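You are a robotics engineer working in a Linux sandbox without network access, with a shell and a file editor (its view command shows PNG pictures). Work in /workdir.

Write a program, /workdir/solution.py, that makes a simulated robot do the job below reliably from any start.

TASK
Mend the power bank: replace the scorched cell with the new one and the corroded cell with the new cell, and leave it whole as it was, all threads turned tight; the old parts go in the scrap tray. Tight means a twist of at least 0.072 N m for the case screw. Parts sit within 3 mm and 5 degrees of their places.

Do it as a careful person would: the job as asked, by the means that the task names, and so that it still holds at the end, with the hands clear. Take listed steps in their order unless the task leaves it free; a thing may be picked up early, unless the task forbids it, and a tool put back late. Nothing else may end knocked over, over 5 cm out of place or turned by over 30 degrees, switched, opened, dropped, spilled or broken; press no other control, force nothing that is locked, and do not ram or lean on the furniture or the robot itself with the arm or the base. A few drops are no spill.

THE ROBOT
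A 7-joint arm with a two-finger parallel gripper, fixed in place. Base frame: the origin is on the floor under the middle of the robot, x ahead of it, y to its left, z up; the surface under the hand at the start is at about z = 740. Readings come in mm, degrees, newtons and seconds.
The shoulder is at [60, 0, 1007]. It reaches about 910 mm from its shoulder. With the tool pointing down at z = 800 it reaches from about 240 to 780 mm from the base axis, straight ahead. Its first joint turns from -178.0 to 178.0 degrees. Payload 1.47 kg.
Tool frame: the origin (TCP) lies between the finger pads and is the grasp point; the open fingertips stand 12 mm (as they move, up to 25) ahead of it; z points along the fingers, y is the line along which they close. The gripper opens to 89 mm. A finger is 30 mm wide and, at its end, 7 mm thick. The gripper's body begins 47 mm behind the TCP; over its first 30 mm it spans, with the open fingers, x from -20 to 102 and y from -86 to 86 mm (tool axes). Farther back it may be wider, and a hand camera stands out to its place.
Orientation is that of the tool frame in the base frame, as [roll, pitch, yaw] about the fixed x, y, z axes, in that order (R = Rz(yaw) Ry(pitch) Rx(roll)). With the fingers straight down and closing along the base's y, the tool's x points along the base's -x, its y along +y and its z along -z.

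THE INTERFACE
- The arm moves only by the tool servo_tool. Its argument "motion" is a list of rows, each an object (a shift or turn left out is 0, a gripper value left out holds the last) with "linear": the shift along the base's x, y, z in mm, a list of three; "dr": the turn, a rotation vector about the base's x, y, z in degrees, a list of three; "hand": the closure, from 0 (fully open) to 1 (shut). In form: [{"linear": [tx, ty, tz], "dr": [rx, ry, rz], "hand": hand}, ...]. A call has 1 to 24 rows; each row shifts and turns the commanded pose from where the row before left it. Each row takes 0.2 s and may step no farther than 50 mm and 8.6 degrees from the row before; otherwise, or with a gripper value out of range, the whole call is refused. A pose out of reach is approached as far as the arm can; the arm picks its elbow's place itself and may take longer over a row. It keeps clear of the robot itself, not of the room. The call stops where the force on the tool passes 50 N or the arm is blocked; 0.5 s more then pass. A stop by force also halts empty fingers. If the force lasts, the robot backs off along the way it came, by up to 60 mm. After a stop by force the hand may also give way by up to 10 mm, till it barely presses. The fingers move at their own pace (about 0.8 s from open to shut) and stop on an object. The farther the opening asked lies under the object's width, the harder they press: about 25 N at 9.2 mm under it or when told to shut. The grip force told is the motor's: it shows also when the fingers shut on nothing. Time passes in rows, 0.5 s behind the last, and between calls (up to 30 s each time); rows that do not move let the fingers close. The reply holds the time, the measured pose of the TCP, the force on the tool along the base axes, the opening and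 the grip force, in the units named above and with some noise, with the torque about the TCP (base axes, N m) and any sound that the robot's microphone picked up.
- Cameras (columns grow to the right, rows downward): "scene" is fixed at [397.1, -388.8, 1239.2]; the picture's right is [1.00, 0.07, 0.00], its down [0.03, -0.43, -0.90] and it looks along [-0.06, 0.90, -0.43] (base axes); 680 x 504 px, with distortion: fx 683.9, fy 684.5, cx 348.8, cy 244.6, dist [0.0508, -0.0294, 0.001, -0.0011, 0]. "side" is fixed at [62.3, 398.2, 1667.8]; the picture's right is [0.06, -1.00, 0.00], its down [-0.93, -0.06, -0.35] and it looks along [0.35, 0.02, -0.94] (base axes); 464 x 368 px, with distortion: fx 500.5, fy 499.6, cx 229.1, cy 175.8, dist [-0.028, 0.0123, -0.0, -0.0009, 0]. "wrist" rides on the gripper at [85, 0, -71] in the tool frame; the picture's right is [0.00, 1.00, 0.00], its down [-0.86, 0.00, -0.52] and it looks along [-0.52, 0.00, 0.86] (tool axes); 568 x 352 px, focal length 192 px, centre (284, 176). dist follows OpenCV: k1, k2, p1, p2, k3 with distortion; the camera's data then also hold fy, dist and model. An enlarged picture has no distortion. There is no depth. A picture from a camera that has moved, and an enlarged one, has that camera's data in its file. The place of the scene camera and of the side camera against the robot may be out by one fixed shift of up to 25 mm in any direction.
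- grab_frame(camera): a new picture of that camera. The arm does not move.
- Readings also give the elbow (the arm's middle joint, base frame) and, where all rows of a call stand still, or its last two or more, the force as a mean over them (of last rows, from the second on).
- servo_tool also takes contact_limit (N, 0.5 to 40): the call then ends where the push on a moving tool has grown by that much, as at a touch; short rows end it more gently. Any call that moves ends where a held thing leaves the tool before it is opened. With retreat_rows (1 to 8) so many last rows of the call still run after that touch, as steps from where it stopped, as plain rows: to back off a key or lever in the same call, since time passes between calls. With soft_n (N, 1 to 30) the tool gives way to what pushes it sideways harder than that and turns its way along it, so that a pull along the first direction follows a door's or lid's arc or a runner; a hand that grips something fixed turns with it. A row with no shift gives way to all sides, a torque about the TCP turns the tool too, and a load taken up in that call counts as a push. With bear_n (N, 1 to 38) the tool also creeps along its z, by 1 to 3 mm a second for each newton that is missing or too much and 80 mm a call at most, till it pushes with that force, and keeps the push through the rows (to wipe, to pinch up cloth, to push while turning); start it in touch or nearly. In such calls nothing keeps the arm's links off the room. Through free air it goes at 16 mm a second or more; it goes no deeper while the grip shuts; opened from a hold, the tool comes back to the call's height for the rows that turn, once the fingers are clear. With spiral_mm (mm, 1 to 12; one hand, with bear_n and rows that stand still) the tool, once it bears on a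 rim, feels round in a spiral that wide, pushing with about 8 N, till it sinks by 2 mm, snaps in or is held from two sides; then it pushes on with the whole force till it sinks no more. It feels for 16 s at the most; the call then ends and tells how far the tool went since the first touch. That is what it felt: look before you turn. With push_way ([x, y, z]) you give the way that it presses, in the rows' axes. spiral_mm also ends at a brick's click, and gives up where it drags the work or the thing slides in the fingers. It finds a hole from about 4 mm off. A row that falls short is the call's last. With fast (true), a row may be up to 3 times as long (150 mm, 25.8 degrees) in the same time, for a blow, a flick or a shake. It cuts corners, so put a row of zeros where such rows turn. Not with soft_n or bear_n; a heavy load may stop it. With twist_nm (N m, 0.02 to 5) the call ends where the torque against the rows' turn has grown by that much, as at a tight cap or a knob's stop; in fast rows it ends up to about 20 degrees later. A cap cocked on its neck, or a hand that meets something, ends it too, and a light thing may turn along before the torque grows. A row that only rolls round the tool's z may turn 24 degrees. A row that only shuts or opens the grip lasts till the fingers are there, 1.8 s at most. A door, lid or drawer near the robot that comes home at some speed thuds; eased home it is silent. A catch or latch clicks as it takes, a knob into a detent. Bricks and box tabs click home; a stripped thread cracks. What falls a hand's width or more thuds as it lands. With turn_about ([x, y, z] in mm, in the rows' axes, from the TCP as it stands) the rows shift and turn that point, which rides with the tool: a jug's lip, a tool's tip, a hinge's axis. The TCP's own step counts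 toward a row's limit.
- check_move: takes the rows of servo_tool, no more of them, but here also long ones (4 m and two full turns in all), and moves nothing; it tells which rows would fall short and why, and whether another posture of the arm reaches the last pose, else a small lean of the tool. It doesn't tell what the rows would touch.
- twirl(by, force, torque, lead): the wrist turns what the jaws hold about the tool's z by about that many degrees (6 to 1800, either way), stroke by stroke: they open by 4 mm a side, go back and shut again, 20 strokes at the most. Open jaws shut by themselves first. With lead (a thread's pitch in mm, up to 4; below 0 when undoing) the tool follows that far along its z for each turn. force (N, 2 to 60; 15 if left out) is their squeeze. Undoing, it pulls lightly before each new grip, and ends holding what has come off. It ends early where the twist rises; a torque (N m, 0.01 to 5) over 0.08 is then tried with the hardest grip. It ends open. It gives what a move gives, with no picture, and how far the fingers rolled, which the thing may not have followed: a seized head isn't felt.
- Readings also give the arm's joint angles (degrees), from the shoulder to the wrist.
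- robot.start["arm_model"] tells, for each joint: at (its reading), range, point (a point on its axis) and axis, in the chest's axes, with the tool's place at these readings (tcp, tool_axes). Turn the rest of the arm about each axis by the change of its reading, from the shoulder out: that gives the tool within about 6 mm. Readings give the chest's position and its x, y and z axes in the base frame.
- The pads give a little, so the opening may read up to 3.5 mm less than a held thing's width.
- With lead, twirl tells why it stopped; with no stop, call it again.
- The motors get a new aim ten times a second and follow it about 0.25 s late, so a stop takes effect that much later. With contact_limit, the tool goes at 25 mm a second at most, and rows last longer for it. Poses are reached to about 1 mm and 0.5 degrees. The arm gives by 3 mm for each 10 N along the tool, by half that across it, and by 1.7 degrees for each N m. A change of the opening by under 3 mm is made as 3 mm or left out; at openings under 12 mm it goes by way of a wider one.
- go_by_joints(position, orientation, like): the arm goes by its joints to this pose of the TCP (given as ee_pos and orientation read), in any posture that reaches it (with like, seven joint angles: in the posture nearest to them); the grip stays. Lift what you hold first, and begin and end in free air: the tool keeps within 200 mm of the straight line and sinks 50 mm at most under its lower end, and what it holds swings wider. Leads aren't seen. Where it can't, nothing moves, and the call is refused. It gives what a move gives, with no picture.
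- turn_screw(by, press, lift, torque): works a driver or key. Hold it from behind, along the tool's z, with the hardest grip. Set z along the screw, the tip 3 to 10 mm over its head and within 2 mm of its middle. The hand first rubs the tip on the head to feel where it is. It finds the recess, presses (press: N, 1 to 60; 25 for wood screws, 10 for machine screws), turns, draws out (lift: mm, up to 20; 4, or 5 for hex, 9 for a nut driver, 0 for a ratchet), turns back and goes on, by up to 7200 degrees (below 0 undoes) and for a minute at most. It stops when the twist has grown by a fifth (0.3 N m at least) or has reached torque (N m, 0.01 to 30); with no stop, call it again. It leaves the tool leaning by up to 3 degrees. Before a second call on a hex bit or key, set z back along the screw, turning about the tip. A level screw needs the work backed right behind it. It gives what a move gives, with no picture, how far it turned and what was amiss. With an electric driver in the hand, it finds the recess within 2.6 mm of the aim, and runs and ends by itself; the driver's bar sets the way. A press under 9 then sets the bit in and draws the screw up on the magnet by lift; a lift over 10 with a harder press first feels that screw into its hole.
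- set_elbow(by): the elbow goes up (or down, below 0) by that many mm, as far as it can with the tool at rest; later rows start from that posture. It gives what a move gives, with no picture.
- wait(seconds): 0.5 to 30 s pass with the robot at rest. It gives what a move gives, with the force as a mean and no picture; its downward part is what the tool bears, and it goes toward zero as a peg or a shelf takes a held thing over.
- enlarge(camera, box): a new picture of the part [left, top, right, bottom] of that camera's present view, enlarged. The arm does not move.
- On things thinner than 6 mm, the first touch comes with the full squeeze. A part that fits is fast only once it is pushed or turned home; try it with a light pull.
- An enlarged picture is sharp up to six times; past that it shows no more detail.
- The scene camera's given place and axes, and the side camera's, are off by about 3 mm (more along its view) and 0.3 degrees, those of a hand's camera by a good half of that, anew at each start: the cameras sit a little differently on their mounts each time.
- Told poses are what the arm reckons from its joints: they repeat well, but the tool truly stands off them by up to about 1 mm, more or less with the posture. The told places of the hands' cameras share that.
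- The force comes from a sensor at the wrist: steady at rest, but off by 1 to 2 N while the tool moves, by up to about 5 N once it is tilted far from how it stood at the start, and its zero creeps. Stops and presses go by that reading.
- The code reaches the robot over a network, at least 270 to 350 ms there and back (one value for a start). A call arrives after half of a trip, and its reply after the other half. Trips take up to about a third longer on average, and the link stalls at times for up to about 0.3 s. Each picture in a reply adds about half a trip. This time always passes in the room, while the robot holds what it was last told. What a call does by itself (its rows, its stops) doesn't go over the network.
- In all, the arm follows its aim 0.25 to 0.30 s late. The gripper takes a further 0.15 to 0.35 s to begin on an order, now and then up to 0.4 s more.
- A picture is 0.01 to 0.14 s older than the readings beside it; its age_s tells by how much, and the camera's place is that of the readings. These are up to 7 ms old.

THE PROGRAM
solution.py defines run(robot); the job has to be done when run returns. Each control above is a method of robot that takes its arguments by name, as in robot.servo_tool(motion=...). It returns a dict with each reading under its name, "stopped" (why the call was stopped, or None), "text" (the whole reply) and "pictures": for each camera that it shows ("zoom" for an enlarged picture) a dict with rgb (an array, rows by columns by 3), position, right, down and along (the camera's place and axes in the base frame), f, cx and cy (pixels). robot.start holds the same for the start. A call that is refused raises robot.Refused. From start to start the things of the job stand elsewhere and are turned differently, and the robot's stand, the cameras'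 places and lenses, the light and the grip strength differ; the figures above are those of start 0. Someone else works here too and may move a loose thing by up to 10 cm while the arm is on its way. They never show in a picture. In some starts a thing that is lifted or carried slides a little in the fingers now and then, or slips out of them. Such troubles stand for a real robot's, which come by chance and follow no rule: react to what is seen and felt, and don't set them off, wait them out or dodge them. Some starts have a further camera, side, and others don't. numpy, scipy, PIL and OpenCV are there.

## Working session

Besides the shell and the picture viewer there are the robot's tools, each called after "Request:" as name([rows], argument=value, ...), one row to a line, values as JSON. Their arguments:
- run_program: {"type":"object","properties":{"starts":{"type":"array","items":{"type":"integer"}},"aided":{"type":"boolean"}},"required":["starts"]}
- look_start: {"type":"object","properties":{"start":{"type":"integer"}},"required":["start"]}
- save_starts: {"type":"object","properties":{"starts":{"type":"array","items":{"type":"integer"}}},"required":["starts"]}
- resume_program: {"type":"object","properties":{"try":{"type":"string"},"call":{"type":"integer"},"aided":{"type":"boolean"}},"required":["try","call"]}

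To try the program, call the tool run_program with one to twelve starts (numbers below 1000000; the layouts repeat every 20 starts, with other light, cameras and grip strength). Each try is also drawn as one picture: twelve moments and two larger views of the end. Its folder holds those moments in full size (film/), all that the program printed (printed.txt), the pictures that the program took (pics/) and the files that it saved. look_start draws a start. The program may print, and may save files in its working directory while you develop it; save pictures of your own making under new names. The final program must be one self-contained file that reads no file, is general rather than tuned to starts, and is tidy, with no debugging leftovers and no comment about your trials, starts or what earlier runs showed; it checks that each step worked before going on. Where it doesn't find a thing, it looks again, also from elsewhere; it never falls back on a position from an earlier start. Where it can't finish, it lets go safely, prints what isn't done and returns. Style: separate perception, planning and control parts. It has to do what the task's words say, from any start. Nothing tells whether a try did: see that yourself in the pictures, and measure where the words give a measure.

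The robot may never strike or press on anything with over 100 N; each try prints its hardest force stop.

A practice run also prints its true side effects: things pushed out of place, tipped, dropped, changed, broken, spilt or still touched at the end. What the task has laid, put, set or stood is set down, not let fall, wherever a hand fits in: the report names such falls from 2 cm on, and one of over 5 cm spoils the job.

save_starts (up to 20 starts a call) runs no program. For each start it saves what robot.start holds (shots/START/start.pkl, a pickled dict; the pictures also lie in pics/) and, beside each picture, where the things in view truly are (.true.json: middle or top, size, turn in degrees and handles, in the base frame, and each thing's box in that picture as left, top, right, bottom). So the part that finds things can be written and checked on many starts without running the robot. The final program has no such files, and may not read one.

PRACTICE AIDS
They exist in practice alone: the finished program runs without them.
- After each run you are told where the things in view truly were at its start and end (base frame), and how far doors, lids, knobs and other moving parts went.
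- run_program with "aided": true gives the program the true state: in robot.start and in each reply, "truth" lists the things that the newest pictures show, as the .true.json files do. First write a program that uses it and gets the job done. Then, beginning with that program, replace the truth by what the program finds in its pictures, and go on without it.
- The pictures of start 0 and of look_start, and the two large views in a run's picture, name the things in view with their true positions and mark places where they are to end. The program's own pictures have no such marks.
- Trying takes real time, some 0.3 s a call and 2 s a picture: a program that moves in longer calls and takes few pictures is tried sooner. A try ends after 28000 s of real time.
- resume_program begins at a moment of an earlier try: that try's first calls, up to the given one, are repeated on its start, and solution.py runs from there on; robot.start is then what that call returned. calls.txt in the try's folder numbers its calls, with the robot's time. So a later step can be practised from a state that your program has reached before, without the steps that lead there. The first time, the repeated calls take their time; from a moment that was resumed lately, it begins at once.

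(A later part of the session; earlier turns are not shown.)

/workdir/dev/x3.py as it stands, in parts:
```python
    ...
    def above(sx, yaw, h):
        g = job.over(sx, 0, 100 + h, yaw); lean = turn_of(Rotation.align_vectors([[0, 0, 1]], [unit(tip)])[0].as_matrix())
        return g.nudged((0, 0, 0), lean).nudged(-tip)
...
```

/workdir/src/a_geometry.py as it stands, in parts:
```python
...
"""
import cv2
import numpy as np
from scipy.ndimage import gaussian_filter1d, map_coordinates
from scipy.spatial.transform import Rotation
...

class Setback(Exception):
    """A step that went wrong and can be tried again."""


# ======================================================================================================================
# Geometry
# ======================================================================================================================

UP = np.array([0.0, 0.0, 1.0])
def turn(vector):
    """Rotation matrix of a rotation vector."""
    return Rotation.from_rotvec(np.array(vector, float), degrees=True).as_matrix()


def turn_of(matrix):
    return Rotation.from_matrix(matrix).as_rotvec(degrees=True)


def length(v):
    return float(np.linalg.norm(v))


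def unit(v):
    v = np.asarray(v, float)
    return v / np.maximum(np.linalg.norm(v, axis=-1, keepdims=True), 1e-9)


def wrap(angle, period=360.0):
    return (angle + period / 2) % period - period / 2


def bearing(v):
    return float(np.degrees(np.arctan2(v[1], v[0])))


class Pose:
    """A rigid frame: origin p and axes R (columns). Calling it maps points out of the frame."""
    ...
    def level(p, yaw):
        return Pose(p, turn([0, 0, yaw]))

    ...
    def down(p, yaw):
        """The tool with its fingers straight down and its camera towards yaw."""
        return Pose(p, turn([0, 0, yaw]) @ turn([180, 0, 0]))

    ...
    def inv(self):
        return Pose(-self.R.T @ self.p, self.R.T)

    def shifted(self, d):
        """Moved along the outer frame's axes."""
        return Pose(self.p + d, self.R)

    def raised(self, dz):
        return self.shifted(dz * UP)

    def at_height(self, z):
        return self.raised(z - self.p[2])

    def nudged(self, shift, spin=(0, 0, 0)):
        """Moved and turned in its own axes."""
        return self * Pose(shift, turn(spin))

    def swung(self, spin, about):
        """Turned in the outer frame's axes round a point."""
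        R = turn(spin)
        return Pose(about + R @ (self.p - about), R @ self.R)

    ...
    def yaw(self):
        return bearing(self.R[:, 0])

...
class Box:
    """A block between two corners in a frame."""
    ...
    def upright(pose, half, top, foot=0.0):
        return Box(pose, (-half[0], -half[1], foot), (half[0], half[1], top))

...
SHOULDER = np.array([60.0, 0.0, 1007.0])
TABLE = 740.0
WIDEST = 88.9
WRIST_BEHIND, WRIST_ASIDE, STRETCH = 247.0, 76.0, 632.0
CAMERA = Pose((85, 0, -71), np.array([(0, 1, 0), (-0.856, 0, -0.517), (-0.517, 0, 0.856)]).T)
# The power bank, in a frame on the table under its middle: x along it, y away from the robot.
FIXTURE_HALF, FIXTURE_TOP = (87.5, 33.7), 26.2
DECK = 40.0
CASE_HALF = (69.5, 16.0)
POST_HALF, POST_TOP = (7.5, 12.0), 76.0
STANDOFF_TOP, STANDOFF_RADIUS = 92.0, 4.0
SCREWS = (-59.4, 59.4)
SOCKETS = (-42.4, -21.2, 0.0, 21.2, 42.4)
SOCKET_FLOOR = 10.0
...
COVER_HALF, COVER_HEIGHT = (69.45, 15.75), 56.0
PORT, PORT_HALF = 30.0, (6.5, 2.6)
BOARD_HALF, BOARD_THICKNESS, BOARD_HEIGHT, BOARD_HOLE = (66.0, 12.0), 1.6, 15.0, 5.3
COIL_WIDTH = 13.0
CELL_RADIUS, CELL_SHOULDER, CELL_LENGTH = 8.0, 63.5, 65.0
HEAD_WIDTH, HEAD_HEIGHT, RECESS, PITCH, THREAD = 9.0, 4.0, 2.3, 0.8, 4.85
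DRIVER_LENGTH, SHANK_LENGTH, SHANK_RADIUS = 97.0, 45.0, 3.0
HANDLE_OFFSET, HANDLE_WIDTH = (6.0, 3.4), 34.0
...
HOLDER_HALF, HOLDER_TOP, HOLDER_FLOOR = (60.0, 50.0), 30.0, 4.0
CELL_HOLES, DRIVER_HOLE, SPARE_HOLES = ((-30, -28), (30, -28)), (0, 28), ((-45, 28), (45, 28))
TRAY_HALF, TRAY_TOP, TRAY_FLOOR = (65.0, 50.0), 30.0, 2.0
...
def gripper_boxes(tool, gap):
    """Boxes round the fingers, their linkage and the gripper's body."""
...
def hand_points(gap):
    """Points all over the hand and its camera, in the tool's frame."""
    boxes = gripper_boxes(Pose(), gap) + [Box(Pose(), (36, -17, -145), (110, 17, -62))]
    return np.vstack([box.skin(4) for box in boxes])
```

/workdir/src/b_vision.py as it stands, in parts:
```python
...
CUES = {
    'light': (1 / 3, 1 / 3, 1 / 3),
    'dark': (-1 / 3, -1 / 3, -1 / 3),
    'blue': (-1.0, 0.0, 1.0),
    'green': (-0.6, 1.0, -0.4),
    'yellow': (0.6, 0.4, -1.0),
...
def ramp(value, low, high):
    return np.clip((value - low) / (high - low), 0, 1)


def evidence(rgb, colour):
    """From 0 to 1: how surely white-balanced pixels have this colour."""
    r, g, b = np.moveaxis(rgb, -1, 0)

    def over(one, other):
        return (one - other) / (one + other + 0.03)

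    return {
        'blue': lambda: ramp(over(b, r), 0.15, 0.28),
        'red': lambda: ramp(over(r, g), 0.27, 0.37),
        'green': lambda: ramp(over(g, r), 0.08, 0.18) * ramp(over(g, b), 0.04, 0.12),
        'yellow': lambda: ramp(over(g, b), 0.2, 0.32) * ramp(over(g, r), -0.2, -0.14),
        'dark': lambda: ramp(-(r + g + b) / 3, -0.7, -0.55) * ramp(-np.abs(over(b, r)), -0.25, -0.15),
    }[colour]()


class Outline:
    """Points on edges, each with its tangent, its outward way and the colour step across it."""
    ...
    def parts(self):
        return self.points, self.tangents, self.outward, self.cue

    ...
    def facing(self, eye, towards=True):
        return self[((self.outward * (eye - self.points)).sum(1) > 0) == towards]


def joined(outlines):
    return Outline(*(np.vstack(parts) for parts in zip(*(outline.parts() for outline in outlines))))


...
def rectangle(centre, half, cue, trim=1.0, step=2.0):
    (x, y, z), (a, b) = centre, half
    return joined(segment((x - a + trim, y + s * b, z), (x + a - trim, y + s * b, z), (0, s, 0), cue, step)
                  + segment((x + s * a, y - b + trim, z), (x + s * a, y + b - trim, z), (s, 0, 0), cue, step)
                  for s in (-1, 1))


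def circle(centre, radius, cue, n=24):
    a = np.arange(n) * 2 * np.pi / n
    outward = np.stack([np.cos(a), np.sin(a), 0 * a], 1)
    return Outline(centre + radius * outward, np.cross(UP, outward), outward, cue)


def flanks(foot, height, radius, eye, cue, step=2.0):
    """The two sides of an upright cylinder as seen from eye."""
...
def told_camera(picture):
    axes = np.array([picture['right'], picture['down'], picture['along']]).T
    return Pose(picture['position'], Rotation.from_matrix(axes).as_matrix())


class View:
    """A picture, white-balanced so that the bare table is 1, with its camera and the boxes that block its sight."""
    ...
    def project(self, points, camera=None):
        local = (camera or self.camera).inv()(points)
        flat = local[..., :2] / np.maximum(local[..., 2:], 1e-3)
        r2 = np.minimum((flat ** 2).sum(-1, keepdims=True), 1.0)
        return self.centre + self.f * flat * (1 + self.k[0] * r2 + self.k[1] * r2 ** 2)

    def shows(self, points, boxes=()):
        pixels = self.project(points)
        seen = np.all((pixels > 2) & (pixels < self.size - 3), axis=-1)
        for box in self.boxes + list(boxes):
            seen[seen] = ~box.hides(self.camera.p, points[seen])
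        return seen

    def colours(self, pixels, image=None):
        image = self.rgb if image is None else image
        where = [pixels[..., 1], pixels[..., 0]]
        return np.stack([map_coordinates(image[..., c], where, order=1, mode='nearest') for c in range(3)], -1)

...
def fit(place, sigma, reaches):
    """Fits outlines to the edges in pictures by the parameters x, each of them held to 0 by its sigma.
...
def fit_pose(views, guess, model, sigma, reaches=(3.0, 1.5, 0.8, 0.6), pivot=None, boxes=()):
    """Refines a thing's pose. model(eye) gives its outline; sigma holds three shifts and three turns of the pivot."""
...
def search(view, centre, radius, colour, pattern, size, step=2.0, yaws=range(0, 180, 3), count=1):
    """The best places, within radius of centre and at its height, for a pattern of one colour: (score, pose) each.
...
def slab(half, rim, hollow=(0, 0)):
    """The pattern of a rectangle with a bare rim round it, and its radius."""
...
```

```bash
cd /workdir && cat > src/c_finders.py <<'E'
# ======================================================================================================================
# Perception: the bench
# ======================================================================================================================

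LEVEL = 0.02  # sigma of what a thing's support does not let change


def fixture_candidates(views):
    """Places that look like the blue fixture in far pictures, the likeliest first."""
    places = [place for view in views for place in search(
        view, (*SHOULDER[:2], TABLE + 18), 800, 'blue', *slab(FIXTURE_HALF, 40), 6.0, range(0, 180, 15), 2)]
    backed = [(sum(s for s, other in places if length(other.p - pose.p) < 70) + score, pose) for score, pose in places]
    chosen = []
    for score, pose in sorted(backed, key=lambda place: -place[0]):
        if score > 0.2 and all(length(other.p - pose.p) > 100 for other in chosen):
            chosen.append(pose)
    return chosen


def fixture_outline(eye):
    return rectangle((0, 0, FIXTURE_TOP), FIXTURE_HALF, 'blue', 2, 3).facing(eye, False)


def closed_bank(frame):
    return [Box.upright(frame, np.add(COVER_HALF, 1.5), COVER_TOP + 1, FIXTURE_TOP - 5)]


def find_fixture(view, near):
    """The bank's frame from a picture taken above it, with y away from the robot, or None."""
    (score, pose), = search(view, (*near[:2], TABLE + FIXTURE_TOP), 200, 'blue', *slab(FIXTURE_HALF, 12, (78, 22)))
    if score < 0.4:
        return None
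    frame = pose.at_height(TABLE).along(bearing(pose.p - SHOULDER) - 90)
    frame, share = fit_pose([view], frame, fixture_outline, (9, 9, LEVEL, LEVEL, LEVEL, 5), (8, 5, 4),
                            boxes=closed_bank(frame))
    return Pose.level(frame.p, frame.yaw) if share > 0.5 else None


def table_white(view, frame):
    """The colour of the bare table round the fixture."""
    points = frame(rectangle((0, 0, 0), np.add(FIXTURE_HALF, 45), 'any', step=4).points)
    return np.median(view.colours(view.project(points[view.shows(points)]), view.raw), axis=0)


def bare_table(view, frame, radius=380, step=5.0):
    """Points on the table round the frame, and for each the distance to the nearest place that is not bare."""
    points, rgb, seen = view.from_above(frame.p, radius, step)
    light = rgb.mean(-1)
    bare = seen & (light > 0.62) & (np.ptp(rgb, axis=-1) < 0.13 * light)
    return points, step * cv2.distanceTransform(np.pad(bare, 1).astype('uint8'), cv2.DIST_L2, 5)[1:-1, 1:-1]


def calibrate(views, cameras, frame, height_sigma):
    """Fits the hand camera's mount, the fixture and the case together, to pictures from several sides.

    Returns the mount's error, the fixture's frame, the case's frame and the share of edges met.
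    """
    outlines = [fixture_outline(frame.inv()(camera.p)) for camera in cameras]
    top = Cover.outline(None)

    def frames(x):
        fixture = frame.nudged(x[6:9], (0, 0, x[9]))
        return fixture, fixture.nudged((x[10], x[11], 0), (0, 0, x[12]))

    def place(x):
        fixture, case = frames(x)
        placed = []
        for view, camera, outline in zip(views, cameras, outlines):
            camera = camera.nudged(x[:3], x[3:6])
            placed += [(view, camera, fixture, outline, closed_bank(case)), (view, camera, case.raised(DECK), top, ())]
        return placed

    x, share = fit(place, (2, 2, 2, 0.6, 0.3, 0.3, 4, 4, height_sigma, 1, 1, 1, 0.5), (6, 4, 2, 1, 0.6))
    return (x[:6], *frames(x), share)


def standoff_outline(eye):
    return joined(circle((x, 0, STANDOFF_TOP), STANDOFF_RADIUS, 'yellow').facing(eye, False)
                  + circle((x, 0, STANDOFF_TOP), 2.3, 'dark', 16)
                  + flanks((x, 0, POST_TOP + 3), 12, STANDOFF_RADIUS, eye, 'yellow', 1.5) for x in SCREWS)


def find_case(view, near):
    """The open case's frame by its two brass standoffs, or None."""
    case, share = fit_pose([view], near, standoff_outline, (1, 1, LEVEL, LEVEL, LEVEL, 0.5), (2.5, 1.5, 1, 0.6))
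    return Pose.level(case.p, case.yaw) if share > 0.4 else None


def cell_kinds(view, case):
    """What stands in each socket, seen from the side: 'good', 'scorched', 'corroded' or None."""
    kinds = []
    for x in SOCKETS:
        toward = unit((case.inv()(view.camera.p) - (x, 0, 0)) * [1, 1, 0])
        points = [(x, 0, z) + CELL_RADIUS * turn([0, 0, a]) @ toward
                  for a in range(-40, 41, 10) for z in range(46, 72, 2)]
        rgb = view.colours(view.project(case(points)))
        shares = {kind: evidence(rgb, colour).mean() for kind, colour in CELL_COLOURS.items()}
        kind = max(shares, key=shares.get)
        kinds.append(kind if shares[kind] > 0.25 else None)
    return kinds


def spot_holder(view, frame):
    """Roughly where the dark block with the new cells and the screwdriver is, or None."""
    (score, pose), = search(view, frame((0, 0, HOLDER_TOP / 2)), 380, 'dark', *slab(HOLDER_HALF, 25), 4.0)
    return pose.at_height(frame.p[2]).along(frame.yaw) if score > 0.4 else None


def find_holder(view, near, frame):
    """The block's frame from a picture taken above it, with its x the way of the frame's, or None."""
    def outline(eye):
        return rectangle((0, 0, HOLDER_TOP), HOLDER_HALF, 'dark', 2, 3).facing(eye, False)

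    (score, pose), = search(view, near((0, 0, HOLDER_TOP)), 50, 'dark', *slab(HOLDER_HALF, 8, (48, 38)))
    pose, share = fit_pose([view], pose.at_height(frame.p[2]), outline, (5, 5, LEVEL, LEVEL, LEVEL, 3), (5, 3, 1))
    return Pose.level(pose.p, pose.yaw).along(frame.yaw) if score > 0.4 and share > 0.4 else None


def find_tray(view, near, radius):
    """The red tray's frame, turned as nearly as can be like near, or None."""
    def outline(eye):
        return rectangle((0, 0, TRAY_TOP), TRAY_HALF, 'red', 12, 3).facing(eye, False)

    (score, pose), = search(view, near((0, 0, 0.8 * TRAY_TOP)), radius, 'red', *slab(TRAY_HALF, 15), 3.0)
    if score < 0.3:
        return None
    pose, _ = fit_pose([view], pose.at_height(near.p[2]), outline, (8, 8, LEVEL, LEVEL, LEVEL, 6), (10, 7, 4, 2))
    return Pose.level(pose.p, pose.yaw).along(near.yaw)


def find_cap(view, near, yaw):
    """The middle of the screwdriver's cap from above, turned so that y crosses its flats, near to this yaw."""
    points, rgb, seen = view.from_above(near, 32, 0.25)
    count, labels, stats, _ = cv2.connectedComponentsWithStats(((evidence(rgb, 'yellow') > 0.5) & seen).astype('uint8'))
    if count < 2 or not 700 < stats[1:, cv2.CC_STAT_AREA].max() * 0.25 ** 2 < 1400:
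        return None
    cap = points[labels == 1 + stats[1:, cv2.CC_STAT_AREA].argmax()]
    across = min(yaw + np.arange(-45, 45), key=lambda a: np.ptp(cap @ turn([0, 0, a])[:, 1]))
    local = cap @ turn([0, 0, across])
    return Pose.level(turn([0, 0, across]) @ (local.min(0) + local.max(0)) / 2, across)


def find_tip(view, reach):
    """The held screwdriver's tip in the tool's frame, seen against something light; reach is its z there."""
    axis = np.arange(-16, 16, 0.1)
    points = np.stack(np.meshgrid(axis, axis, [reach]), -1)[:, :, 0]
    light = view.colours(view.project(view.tool(points))).mean(-1)
    dark = (light < 0.55 * np.percentile(light, 80)) & view.shows(view.tool(points.reshape(-1, 3))).reshape(light.shape)
    count, labels, stats, _ = cv2.connectedComponentsWithStats(dark.astype('uint8'))
    blades = [k for k in range(1, count) if stats[k, cv2.CC_STAT_AREA] > 800 and 45 < stats[k, cv2.CC_STAT_HEIGHT] < 95]
    if not blades:
        return None
    blade = min((points[labels == k] for k in blades), key=lambda blade: abs(blade[:, 1].mean()))
    end = blade[:, 0].max()
    return np.array([end - 0.8, blade[blade[:, 0] > end - 5, 1].mean(), reach])


# ======================================================================================================================
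# Perception: the loose parts
# ======================================================================================================================

CELL_COLOURS = {'good': 'navy', 'scorched': 'brown', 'corroded': 'green'}


class Part:
    """A loose part: its shape, its looks and where it is thought to be. lost says that this has to be found anew."""

    half, height = (0.0, 0.0), 0.0

    def __init__(self, name, pose):
        self.name, self.pose, self.lost = name, pose, False

    def boxes(self, pose):
        return [Box.upright(pose, self.half, self.height)]

    def skin(self, pose, step=1e3):
        return np.vstack([box.skin(step) for box in self.boxes(pose)])

    @property
    def middle(self):
        return self.pose((0, 0, self.height / 2))


class Cover(Part):
    half, height = COVER_HALF, COVER_HEIGHT

    def boxes(self, pose):
        heads = [Box.upright(pose.nudged((x, 0, 0)), (HEAD_WIDTH / 2,) * 2, COVER_HEIGHT + HEAD_HEIGHT + THREAD)
                 for x in SCREWS]
        return super().boxes(pose) + heads

    @staticmethod
    def outline(eye):
        ports = joined(rectangle((s * PORT, 0, COVER_HEIGHT), PORT_HALF, 'dark', 0.8, 1) for s in (-1, 1))
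        return ports + rectangle((0, 0, COVER_HEIGHT), COVER_HALF, 'any', 5, 3)


class Board(Part):
    half, height = BOARD_HALF, BOARD_HEIGHT

    @staticmethod
    def outline(eye):
        edge = rectangle((0, 0, BOARD_THICKNESS), BOARD_HALF, 'green', 1.5, 3)
        near = ((edge.outward * (eye - edge.points)).sum(1) > 0)[:, None]
        holes = joined(circle((x, 0, BOARD_THICKNESS), BOARD_HOLE, np.negative(CUES['green']), 16) for x in SCREWS)
        return Outline(edge.points - near * BOARD_THICKNESS * UP, *edge.parts()[1:]) + holes.facing(eye)


class Cell(Part):
    half, height = (CELL_RADIUS, CELL_RADIUS), CELL_LENGTH

    def __init__(self, name, pose, kind):
        super().__init__(name, pose)
        self.colour = CELL_COLOURS[kind]

    @staticmethod
    def outline(eye):
        outline = flanks((0, 0, 2), CELL_SHOULDER - 4, CELL_RADIUS, eye, 'any', 1.5)
        for z, way in ((CELL_SHOULDER, 1), (CELL_HEM, -1)):
            rim = circle((0, 0, z), CELL_RADIUS, 'any', 40)
            outline += rim if way * (eye[2] - z) > 0 else rim.facing(eye)
        return outline


class Driver(Part):
    """The screwdriver, in a frame at its tip with z up its shank and y across the flats of its handle."""

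    half, height = (SHANK_RADIUS, SHANK_RADIUS), DRIVER_LENGTH

    def __init__(self, name, pose):
        super().__init__(name, pose)
        self.offset = np.array([*HANDLE_OFFSET, 0])

    def boxes(self, pose):
        handle = Box.upright(pose.nudged(self.offset), (HANDLE_WIDTH / 2,) * 2, DRIVER_LENGTH, SHANK_LENGTH)
        return [Box.upright(pose, self.half, SHANK_LENGTH), handle]


class Bench:
    """What is known of the things on the table."""

    def __init__(self, fixture):
        self.fixture = self.case = fixture
        self.holder = self.tray = self.table = None
        self.parts = []

    def add(self, part):
        self.parts.append(part)
        return part

    def socket(self, x):
        return self.case.nudged((x, 0, SOCKET_FLOOR))

    def boxes(self, without=None):
        boxes = [Box.upright(self.fixture, FIXTURE_HALF, FIXTURE_TOP), Box.upright(self.case, CASE_HALF, DECK),
                 Box.upright(self.holder, HOLDER_HALF, HOLDER_TOP), Box.upright(self.tray, TRAY_HALF, TRAY_FLOOR)]
        for frame, (a, _) in ((self.fixture, FIXTURE_HALF), (self.holder, HOLDER_HALF)):
            boxes.append(Box.upright(frame, (a + LUG[0], LUG[1]), LUG[2]))
        for s, x in zip((-1, 1), SCREWS):
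            post, (a, b) = self.case.nudged((x, 0, 0)), TRAY_HALF
            boxes += [Box.upright(post, POST_HALF, POST_TOP), Box.upright(post, (STANDOFF_RADIUS,) * 2, STANDOFF_TOP),
                      Box.upright(self.tray.nudged((s * (a - 2), 0, 0)), (2, b), TRAY_TOP),
                      Box.upright(self.tray.nudged((0, s * (b - 2), 0)), (a, 2), TRAY_TOP)]
        return boxes + [box for part in self.parts if part is not without for box in part.boxes(part.pose)]

    def backdrop(self):
        """Steps that cover the leaflet, which leans back behind the fixture and beside the tray."""
        tray = self.fixture.inv()(self.tray.p)
        left = tray[0] + 150 if tray[1] > 40 else -450
        return [Box(self.fixture, (left, 110 + 22 * k, 0), (450, 400, 53 * (k + 1))) for k in range(5)]

    def in_tray(self, part):
        x, y, z = self.tray.inv()(part.middle)
        return abs(x) < TRAY_HALF[0] - 5 and abs(y) < TRAY_HALF[1] - 5 and z < TRAY_FLOOR + part.height / 2 + 3


E
python3 - <<'E'
import re
p='/workdir/src/a_geometry.py'; s=open(p).read()
s=s.replace('''    def swung(self, spin, about):''','''    def along(self, yaw):
        """Turned by half a turn round its own z, if that brings it nearer to this yaw."""
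        return self if abs(wrap(self.yaw - yaw)) <= 90 else self.nudged((0, 0, 0), (0, 0, 180))

    def swung(self, spin, about):''')
s=s.replace("FIXTURE_HALF, FIXTURE_TOP = (87.5, 33.7), 26.2\nDECK = 40.0\n","FIXTURE_HALF, FIXTURE_TOP, LUG = (87.5, 33.7), 26.2, (21.0, 12.0, 5.0)\nDECK, COVER_TOP = 40.0, 96.0\n")
s=s.replace("CELL_RADIUS, CELL_SHOULDER, CELL_LENGTH = 8.0, 63.5, 65.0","CELL_RADIUS, CELL_HEM, CELL_SHOULDER, CELL_LENGTH = 8.0, 0.5, 63.5, 65.0")
s=s.replace("COIL_WIDTH = 13.0","COIL_WIDTH = 14.0")
s=s.replace("CELL_HOLES, DRIVER_HOLE, SPARE_HOLES = ((-30, -28), (30, -28)), (0, 28), ((-45, 28), (45, 28))","CELL_HOLES, DRIVER_HOLE = ((-30, -28), (30, -28)), (0, 28)")
s=s.replace('''class Setback(Exception):
    """A step that went wrong and can be tried again."""
''','''class Setback(Exception):
    """A step that went wrong and can be tried again."""


class Stuck(Trouble):
    """A part that does not come away by a light pull."""
''')
s=s.rstrip('\n')+'\n\n\n'
open(p,'w').write(s)
p='/workdir/src/b_vision.py'; s=open(p).read()
s=s.replace("""        'red': lambda:""","""        'navy': lambda: ramp(over(b, g), 0.33, 0.45),
        'brown': lambda: ramp(over(r, b), 0.1, 0.22),
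        'red': lambda:""")
s=s.lstrip('\n').rstrip('\n')+'\n\n\n'
open(p,'w').write(s)
E
cat > src/d_planning.py <<'E'
# ======================================================================================================================
# Planning: reach and routes
# ======================================================================================================================

def wrist_after(wrist, start, goal):
    """The last joint's angle once the tool has gone from start to goal the way round that keeps it nearest 0."""
    swing = wrap(bearing(goal.p - SHOULDER) - bearing(start.p - SHOULDER))
    return wrap(wrist + swing - (goal.yaw - start.yaw))


def route(start, goal, wrist, step, angle=8.0):
    """Poses on the straight line to goal, no more than step and angle apart, and the last joint's angle at the end."""
    end = wrist_after(wrist, start, goal)
    spin = wrist + wrap(bearing(goal.p - SHOULDER) - bearing(start.p - SHOULDER)) - end
    lean = turn_of(turn([0, 0, -spin]) @ goal.R @ start.R.T)
    way = goal.p - start.p
    n = int(np.ceil(max(1, length(way) / step, (abs(spin) + length(lean)) / angle)))
    return [Pose(start.p + t * way, turn([0, 0, t * spin]) @ turn(t * lean) @ start.R)
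            for t in np.arange(1, n + 1) / n], end


def camera_over(point, yaw, z):
    """The upright tool pose at height z that has its camera straight over the point."""
    return Pose.down((*point[:2], z), yaw).nudged((-CAMERA.p[0], 0, 0))


def within(point, radius):
    """The point, drawn in to this distance from the shoulder's axis."""
    out = (point - SHOULDER) * [1, 1, 0]
    return point - unit(out) * max(0.0, length(out) - radius)


def stretch(tool):
    """How far the wrist is from the shoulder."""
    axis = tool.R[:, 2]
    out = tool.p - WRIST_BEHIND * axis - SHOULDER
    return length(out - WRIST_ASIDE * unit(out - (out @ axis) * axis))


def reachable(tool):
    return stretch(tool) < STRETCH and length((tool.p - WRIST_BEHIND * tool.R[:, 2] - SHOULDER)[:2]) > 190


def drawn_in(tool):
    """The pose, shifted towards the robot till the arm reaches it."""
    while stretch(tool) >= STRETCH and length((tool.p - SHOULDER)[:2]) > 300:
        tool = tool.shifted(-3 * unit((tool.p - SHOULDER) * [1, 1, 0]))
    return tool


class Terrain:
    """The height of what stands on the table, widened by a margin, on a grid in the fixture's frame."""

    STEP, SIZE = 1.0, 1100

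    def __init__(self, bench, without=None, margin=2):
        self.frame = bench.fixture
        heights = np.zeros((self.SIZE, self.SIZE), np.float32)
        blocks = [self.frame.inv()(box.skin()) for box in bench.boxes(without) + bench.backdrop()]
        for corners in sorted(blocks, key=lambda corners: corners[:, 2].max()):
            cv2.fillConvexPoly(heights, cv2.convexHull(self.cells(corners)), float(corners[:, 2].max()))
        self.heights = cv2.dilate(heights, cv2.getStructuringElement(cv2.MORPH_ELLIPSE, (2 * margin + 1,) * 2))

    def cells(self, points):
        return np.clip(np.round(points[:, :2] / self.STEP) + self.SIZE // 2, 0, self.SIZE - 1).astype(np.int32)

    def clearance(self, pose, points):
        """How far these points, given in the pose's frame, can go straight down."""
        points = (self.frame.inv() * pose)(points)
        column, row = self.cells(points).T
        return float((points[:, 2] - self.heights[row, column]).min())


def low_route(terrain, points, start, goal, wrist, margin=8.0, step=16.0):
    """Poses from over start to over goal that keep the points just clear of the terrain: up, across and down once."""
    front = -terrain.frame.R[:, 1]
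    options = []
    for out, back in product((0, 35, 70), repeat=2):
        poses, angle = [start], wrist
        for stop in (start.shifted(out * front), goal.shifted(back * front), goal):
            leg, angle = route(poses[-1], stop, angle, 4, 2)
            poses += leg
        floor = maximum_filter1d([pose.p[2] - terrain.clearance(pose, points) + margin for pose in poses], 5)
        hill = np.minimum(np.maximum.accumulate(floor), np.maximum.accumulate(floor[::-1])[::-1])
        index = np.arange(len(hill))
        heights = (hill - 8.0 * np.abs(index[:, None] - index)).max(1)
        poses = [pose.at_height(z) for pose, z in zip(poses, heights)]
        cost = sum(pose(points[::7])[:, 2].min() - terrain.frame.p[2] + 25 for pose in poses)
        options.append((cost + 1e4 * sum(stretch(pose) > STRETCH for pose in poses[::4]), poses))
    poses = min(options, key=lambda option: option[0])[1]
    rows = poses[:1]
    for pose, following in zip(poses[1:], poses[2:]):
        if length(following.p - rows[-1].p) > step or length(turn_of(following.R @ rows[-1].R.T)) > 6:
            rows.append(pose)
    return rows + poses[-1:]


# ======================================================================================================================
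# Planning: holds and places
# ======================================================================================================================

class Hold:
    """A way to hold a part: the tool's pose in the part's frame, the width there and the opening to come with."""

    def __init__(self, tool, width, room=12.0):
        self.tool, self.width, self.opening = tool, width, width + room


def from_above(point, yaw, lean=0.0, depth=12.0):
    """The tool with the point between its pads, depth ahead of the TCP, leaned round the line that they close along."""
    return Pose.down(point, yaw).nudged((0, 0, 0), (0, lean, 0)).nudged((0, 0, -depth))


def holds(part):
    """The ways to hold a part, the best first."""
    leans = (0, 4, -4, 8, -8, 14, -14, 22, -22)
    if isinstance(part, Cover):
        return [Hold(from_above((0, 0, 43), yaw), 2 * COVER_HALF[1], 14) for yaw in (180, 0)]
    if isinstance(part, Board):
        return [Hold(from_above((0, 0, 16.3), yaw), COIL_WIDTH) for yaw in (180, 0)]
    if isinstance(part, Driver):
        return [Hold(from_above((0, part.offset[1], 70), 0, lean), HANDLE_WIDTH, 20) for lean in leans]
    return [Hold(from_above((0, 0, 58), 180, lean), 2 * CELL_RADIUS) for lean in leans]


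def spins(part, pose):
    """The poses that are the same as this one for the part."""
    angles = sorted(range(-165, 181, 15), key=lambda a: (a % 90 > 0, abs(a))) if isinstance(part, Cell) else [0]
    return [pose.nudged((0, 0, 0), (0, 0, angle)) for angle in angles]


def choose_hold(part, places, terrain):
    """A hold that is free both where the part is and at one of the places: (hold, the part's pose, place), or None."""
    for hold in holds(part):
        hand = hand_points(hold.opening)

        def free(pose):
            tool = pose * hold.tool
            return (tool.R[2, 2] < -0.45 and reachable(tool) and reachable(tool.raised(45))
                    and terrain.clearance(tool, hand) > 0.8)

        start = next(filter(free, spins(part, part.pose)), None)
        place = start and next((pose for place in places for pose in filter(free, spins(part, place))), None)
        if place:
            return hold, start, place
    return None


def table_places(bench, part, half, aside=0.0, count=6):
    """Frames on the bare table for something of this half size, in line with the fixture, the best first.

    They lie near to the part and, as far as there is room, at least aside from the fixture's middle along it.
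    """
    points, room = bench.table
    shape, step = points.shape[:2], length(points[0, 1] - points[0, 0])
    points, room = points.reshape(-1, 3), room.ravel()
    for box in bench.boxes(part):
        local = box.pose.inv()(points)
        beyond = np.maximum(np.maximum(box.low - local, local - box.high), 0) @ box.pose.R.T
        room = np.minimum(room, np.linalg.norm(beyond[:, :2], axis=1))
    axis = np.arange(-20, 21) * step
    grid = np.stack(np.meshgrid(axis, axis, [0.0]), -1)[:, :, 0] @ bench.fixture.R
    footprint = np.all(np.abs(grid[..., :2]) <= half, axis=-1).astype('uint8')
    room = cv2.erode(room.reshape(shape).astype(np.float32), footprint).ravel()
    flat = bench.fixture.inv()(points)
    out = np.linalg.norm((points - SHOULDER)[:, :2], axis=1)
    merit = (np.minimum(room, 36) - 0.04 * np.linalg.norm((points - part.middle)[:, :2], axis=1)
             - 0.15 * np.maximum(aside - np.abs(flat[:, 0]), 0) - 30 * (flat[:, 1] > 0))
    merit[(room < 15) | (out < 240) | (out > 660)] = -np.inf
    places = []
    while len(places) < count and np.isfinite(merit.max()):
        places.append(bench.fixture.nudged(flat[merit.argmax()]))
        merit[np.linalg.norm(points - places[-1].p, axis=1) < 40] = -np.inf
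    return places


def tray_places(bench, cell):
    """Places for a cell in the tray, away from what is in it already."""
    others = [part.middle for part in bench.parts if part is not cell and bench.in_tray(part)]
    points = bench.tray([(x, y, TRAY_FLOOR) for x, y in ((-22, 0), (22, 0), (0, -18), (0, 18))])
    return [Pose(point, bench.fixture.R) for point in points
            if all(length((point - other)[:2]) > 40 for other in others)]


E
cat > src/e_control.py <<'E'
# ======================================================================================================================
# Control: the arm and its camera
# ======================================================================================================================

LOOKOUT = TABLE + 335  # TCP height at which the hand is over everything on the table
CLEAR = TABLE + 120    # height at which the empty hand passes over the parts and the screwdriver


class Arm:
    """Moves the tool. tool is its measured pose, aim the pose that its last order stands for."""

    def __init__(self, robot):
        self.robot = robot
        self.holding = None
        self.read(robot.start)
        self.forget_aim()

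    def read(self, reply):
        self.tool = Pose(reply['ee_pos'], Rotation.from_euler('xyz', reply['orientation'], degrees=True).as_matrix())
        self.gap = reply['finger_gap']
        self.force = np.array(reply['contact_force'])
        self.wrist = reply['joint angles'][6]
        self.stopped = reply.get('stopped') or ''

    def call(self, name, **arguments):
        self.read(getattr(self.robot, name)(**arguments))
        if self.stopped:
            self.forget_aim()
        if self.holding and (self.gap < self.holding - 4 or 'left the tool' in self.stopped):
            self.holding = None
            raise Setback('it slipped out of the fingers')

    def forget_aim(self):
        self.aim, self.readings = self.tool, 1

    def learn_aim(self):
        """Averages the joints' sticking out of aim; in free air only."""
        if length(self.tool.p - self.aim.p) > 2.5:
            return self.forget_aim()
        self.readings = min(self.readings + 1, 4)
        self.aim = Pose(self.aim.p + (self.tool.p - self.aim.p) / self.readings,
                        turn(turn_of(self.tool.R @ self.aim.R.T) / self.readings) @ self.aim.R)

    def follow(self, poses, gap=None, **options):
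        """Runs one row for each pose. Returns whether it got through."""
        for first in range(0, len(poses), 24):
            rows = []
            for pose in poses[first:first + 24]:
                shift, spin = np.round(pose.p - self.aim.p, 1), np.round(turn_of(pose.R @ self.aim.R.T), 1)
                self.aim = Pose(self.aim.p + shift, turn(spin) @ self.aim.R)
                rows.append({'linear': shift.tolist(), 'dr': spin.tolist()})
            if gap is not None:
                rows[0]['hand'] = float(np.clip(1 - gap / WIDEST, 0, 1))
            self.call('servo_tool', motion=rows, **options)
            if self.stopped:
                return False
        return True

    def travel(self, poses, gap=None, **options):
        """Follows the poses through free air."""
        if not self.follow(poses, gap, **options):
            raise Setback('the hand met something on its way')
        self.learn_aim()

    def move(self, *goals, step=35.0, gap=None, **options):
        """Goes through the goals in straight lines, in free air."""
        poses, wrist = [self.aim], self.wrist
        for goal in goals:
            more, wrist = route(poses[-1], goal, wrist, step)
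            poses += more + [goal]
        self.travel(poses[1:], gap, **options)

    def go(self, goal, gap=None, height=CLEAR):
        """Takes the empty hand up, across and down to goal."""
        start, hand = self.aim, hand_points(0)
        below = max(pose.p[2] - pose(hand)[:, 2].min() for pose in (start, goal))
        top = max(height + below, min(goal.p[2], start.p[2]))
        if length((goal.p - start.p)[:2]) > 8 or length(turn_of(goal.R @ start.R.T)) > 5:
            if start.p[2] < top - 1:
                self.move(drawn_in(start.at_height(top)))
            return self.move(drawn_in(goal.at_height(max(top, goal.p[2]))), drawn_in(goal), gap=gap)
        self.move(drawn_in(goal), gap=gap)

    def rise(self, height, step=8.0):
        self.move(drawn_in(self.aim.raised(height)), step=step)

    def settle(self, goal, tolerance=0.3, tries=8):
        """Comes to rest at goal. The joints stick, so each new try begins with a short way up and out."""
        for k in range(tries):
            if length(self.tool.p - goal.p) < tolerance * (1 + k / tries):
                break
            self.move(goal.shifted(turn([0, 0, 137 * k]) @ (2.5, 0, 3 + k % 3)), goal)

    def feel(self, depth, step=0.6):
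        """Goes slowly down by this depth or till something pushes back. Returns whether something did."""
        return not self.follow(route(self.aim, self.aim.raised(-depth), self.wrist, step)[0], contact_limit=2.5)

    def roll(self, angle, rise=0.0):
        """Turns the tool round its own axis, anticlockwise seen from above."""
        n = int(np.ceil(abs(angle) / 23.5))
        if not self.follow([self.aim.nudged((0, 0, -t * rise), (0, 0, -t * angle)) for t in np.arange(1, n + 1) / n]):
            raise Setback('the hand met something as it turned')

    def open(self, gap):
        self.holding = None
        self.call('servo_tool', motion=[{'hand': float(np.clip(1 - gap / WIDEST, 0, 1))}])

    def shut(self, width, tolerance=2.5):
        """Shuts the fingers on something of this width."""
        self.open(0)
        if abs(self.gap - width) > tolerance:
            raise Setback(f'the fingers shut to {self.gap:.0f} mm, not to {width:.0f}')

    def grasp(self, width):
        """Shuts the fingers on a part and watches it from then on."""
        self.shut(width, 2.5 + width / 20)
        self.holding = self.gap

    def rest(self):
        self.call('wait', seconds=0.5)


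class Eyes:
    """Takes pictures with the hand camera and knows how its told place, its mount and its colours are off."""

    SIZE, FOCAL = np.array([568.0, 352.0]), 192.0

    def __init__(self, arm):
        self.arm = arm
        self.errors, self.mount, self.white = [], np.zeros(6), None

    def view(self, picture):
        told, nominal = told_camera(picture), self.arm.tool * CAMERA
        self.errors.append([*(told.p - nominal.p), *turn_of(told.R @ nominal.R.T)])
        error = np.median(self.errors, axis=0)
        camera = Pose(told.p - error[:3], turn(-error[3:]) @ told.R)
        tool = camera * CAMERA.inv()
        return View(picture, camera.nudged(self.mount[:3], self.mount[3:]), self.white,
                    gripper_boxes(tool, self.arm.gap), tool)

    def wide(self):
        return self.view(self.arm.robot.grab_frame(camera='wrist')['pictures']['wrist'])

    def close(self, points, margin=8.0):
        """A picture enlarged to the points."""
        local = (self.arm.tool * CAMERA).inv()(points).reshape(-1, 3)
        depth = np.maximum(local[:, 2:], 20)
        low = self.SIZE / 2 + self.FOCAL * ((local[:, :2] - margin) / depth).min(0)
        high = self.SIZE / 2 + self.FOCAL * ((local[:, :2] + margin) / depth).max(0)
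        half = self.SIZE / 2 * np.clip(((high - low) / self.SIZE).max(), 1 / 6, 1)
        if half[0] > 0.45 * self.SIZE[0]:
            return self.wide()
        middle = np.clip((low + high) / 2, half, self.SIZE - half)
        reply = self.arm.robot.enlarge(camera='wrist', box=[*(middle - half).tolist(), *(middle + half).tolist()])
        return self.view(reply['pictures']['zoom'])

    def far(self):
        """New pictures of the fixed cameras."""
        robot = self.arm.robot
        pictures = [robot.grab_frame(camera=name)['pictures'][name]
                    for name in ('scene', 'side') if name in robot.start['pictures']]
        return [View(picture, told_camera(picture)) for picture in pictures]


E
sed -i 's/^import cv2$/from itertools import product\n\nimport cv2/; s/gaussian_filter1d, map_coordinates/gaussian_filter1d, map_coordinates, maximum_filter1d/' src/a_geometry.py; head -14 src/a_geometry.py
```

```text
"""Mends the power bank: opens it, changes the two bad cells, closes it and tightens its screws.

The file has five parts: geometry, perception, planning, control and the job itself.
Lengths are in mm, angles in degrees, forces in N and torques in N m.
"""
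from itertools import product

import cv2
import numpy as np
from scipy.ndimage import gaussian_filter1d, map_coordinates, maximum_filter1d
from scipy.spatial.transform import Rotation


class Trouble(Exception):
```

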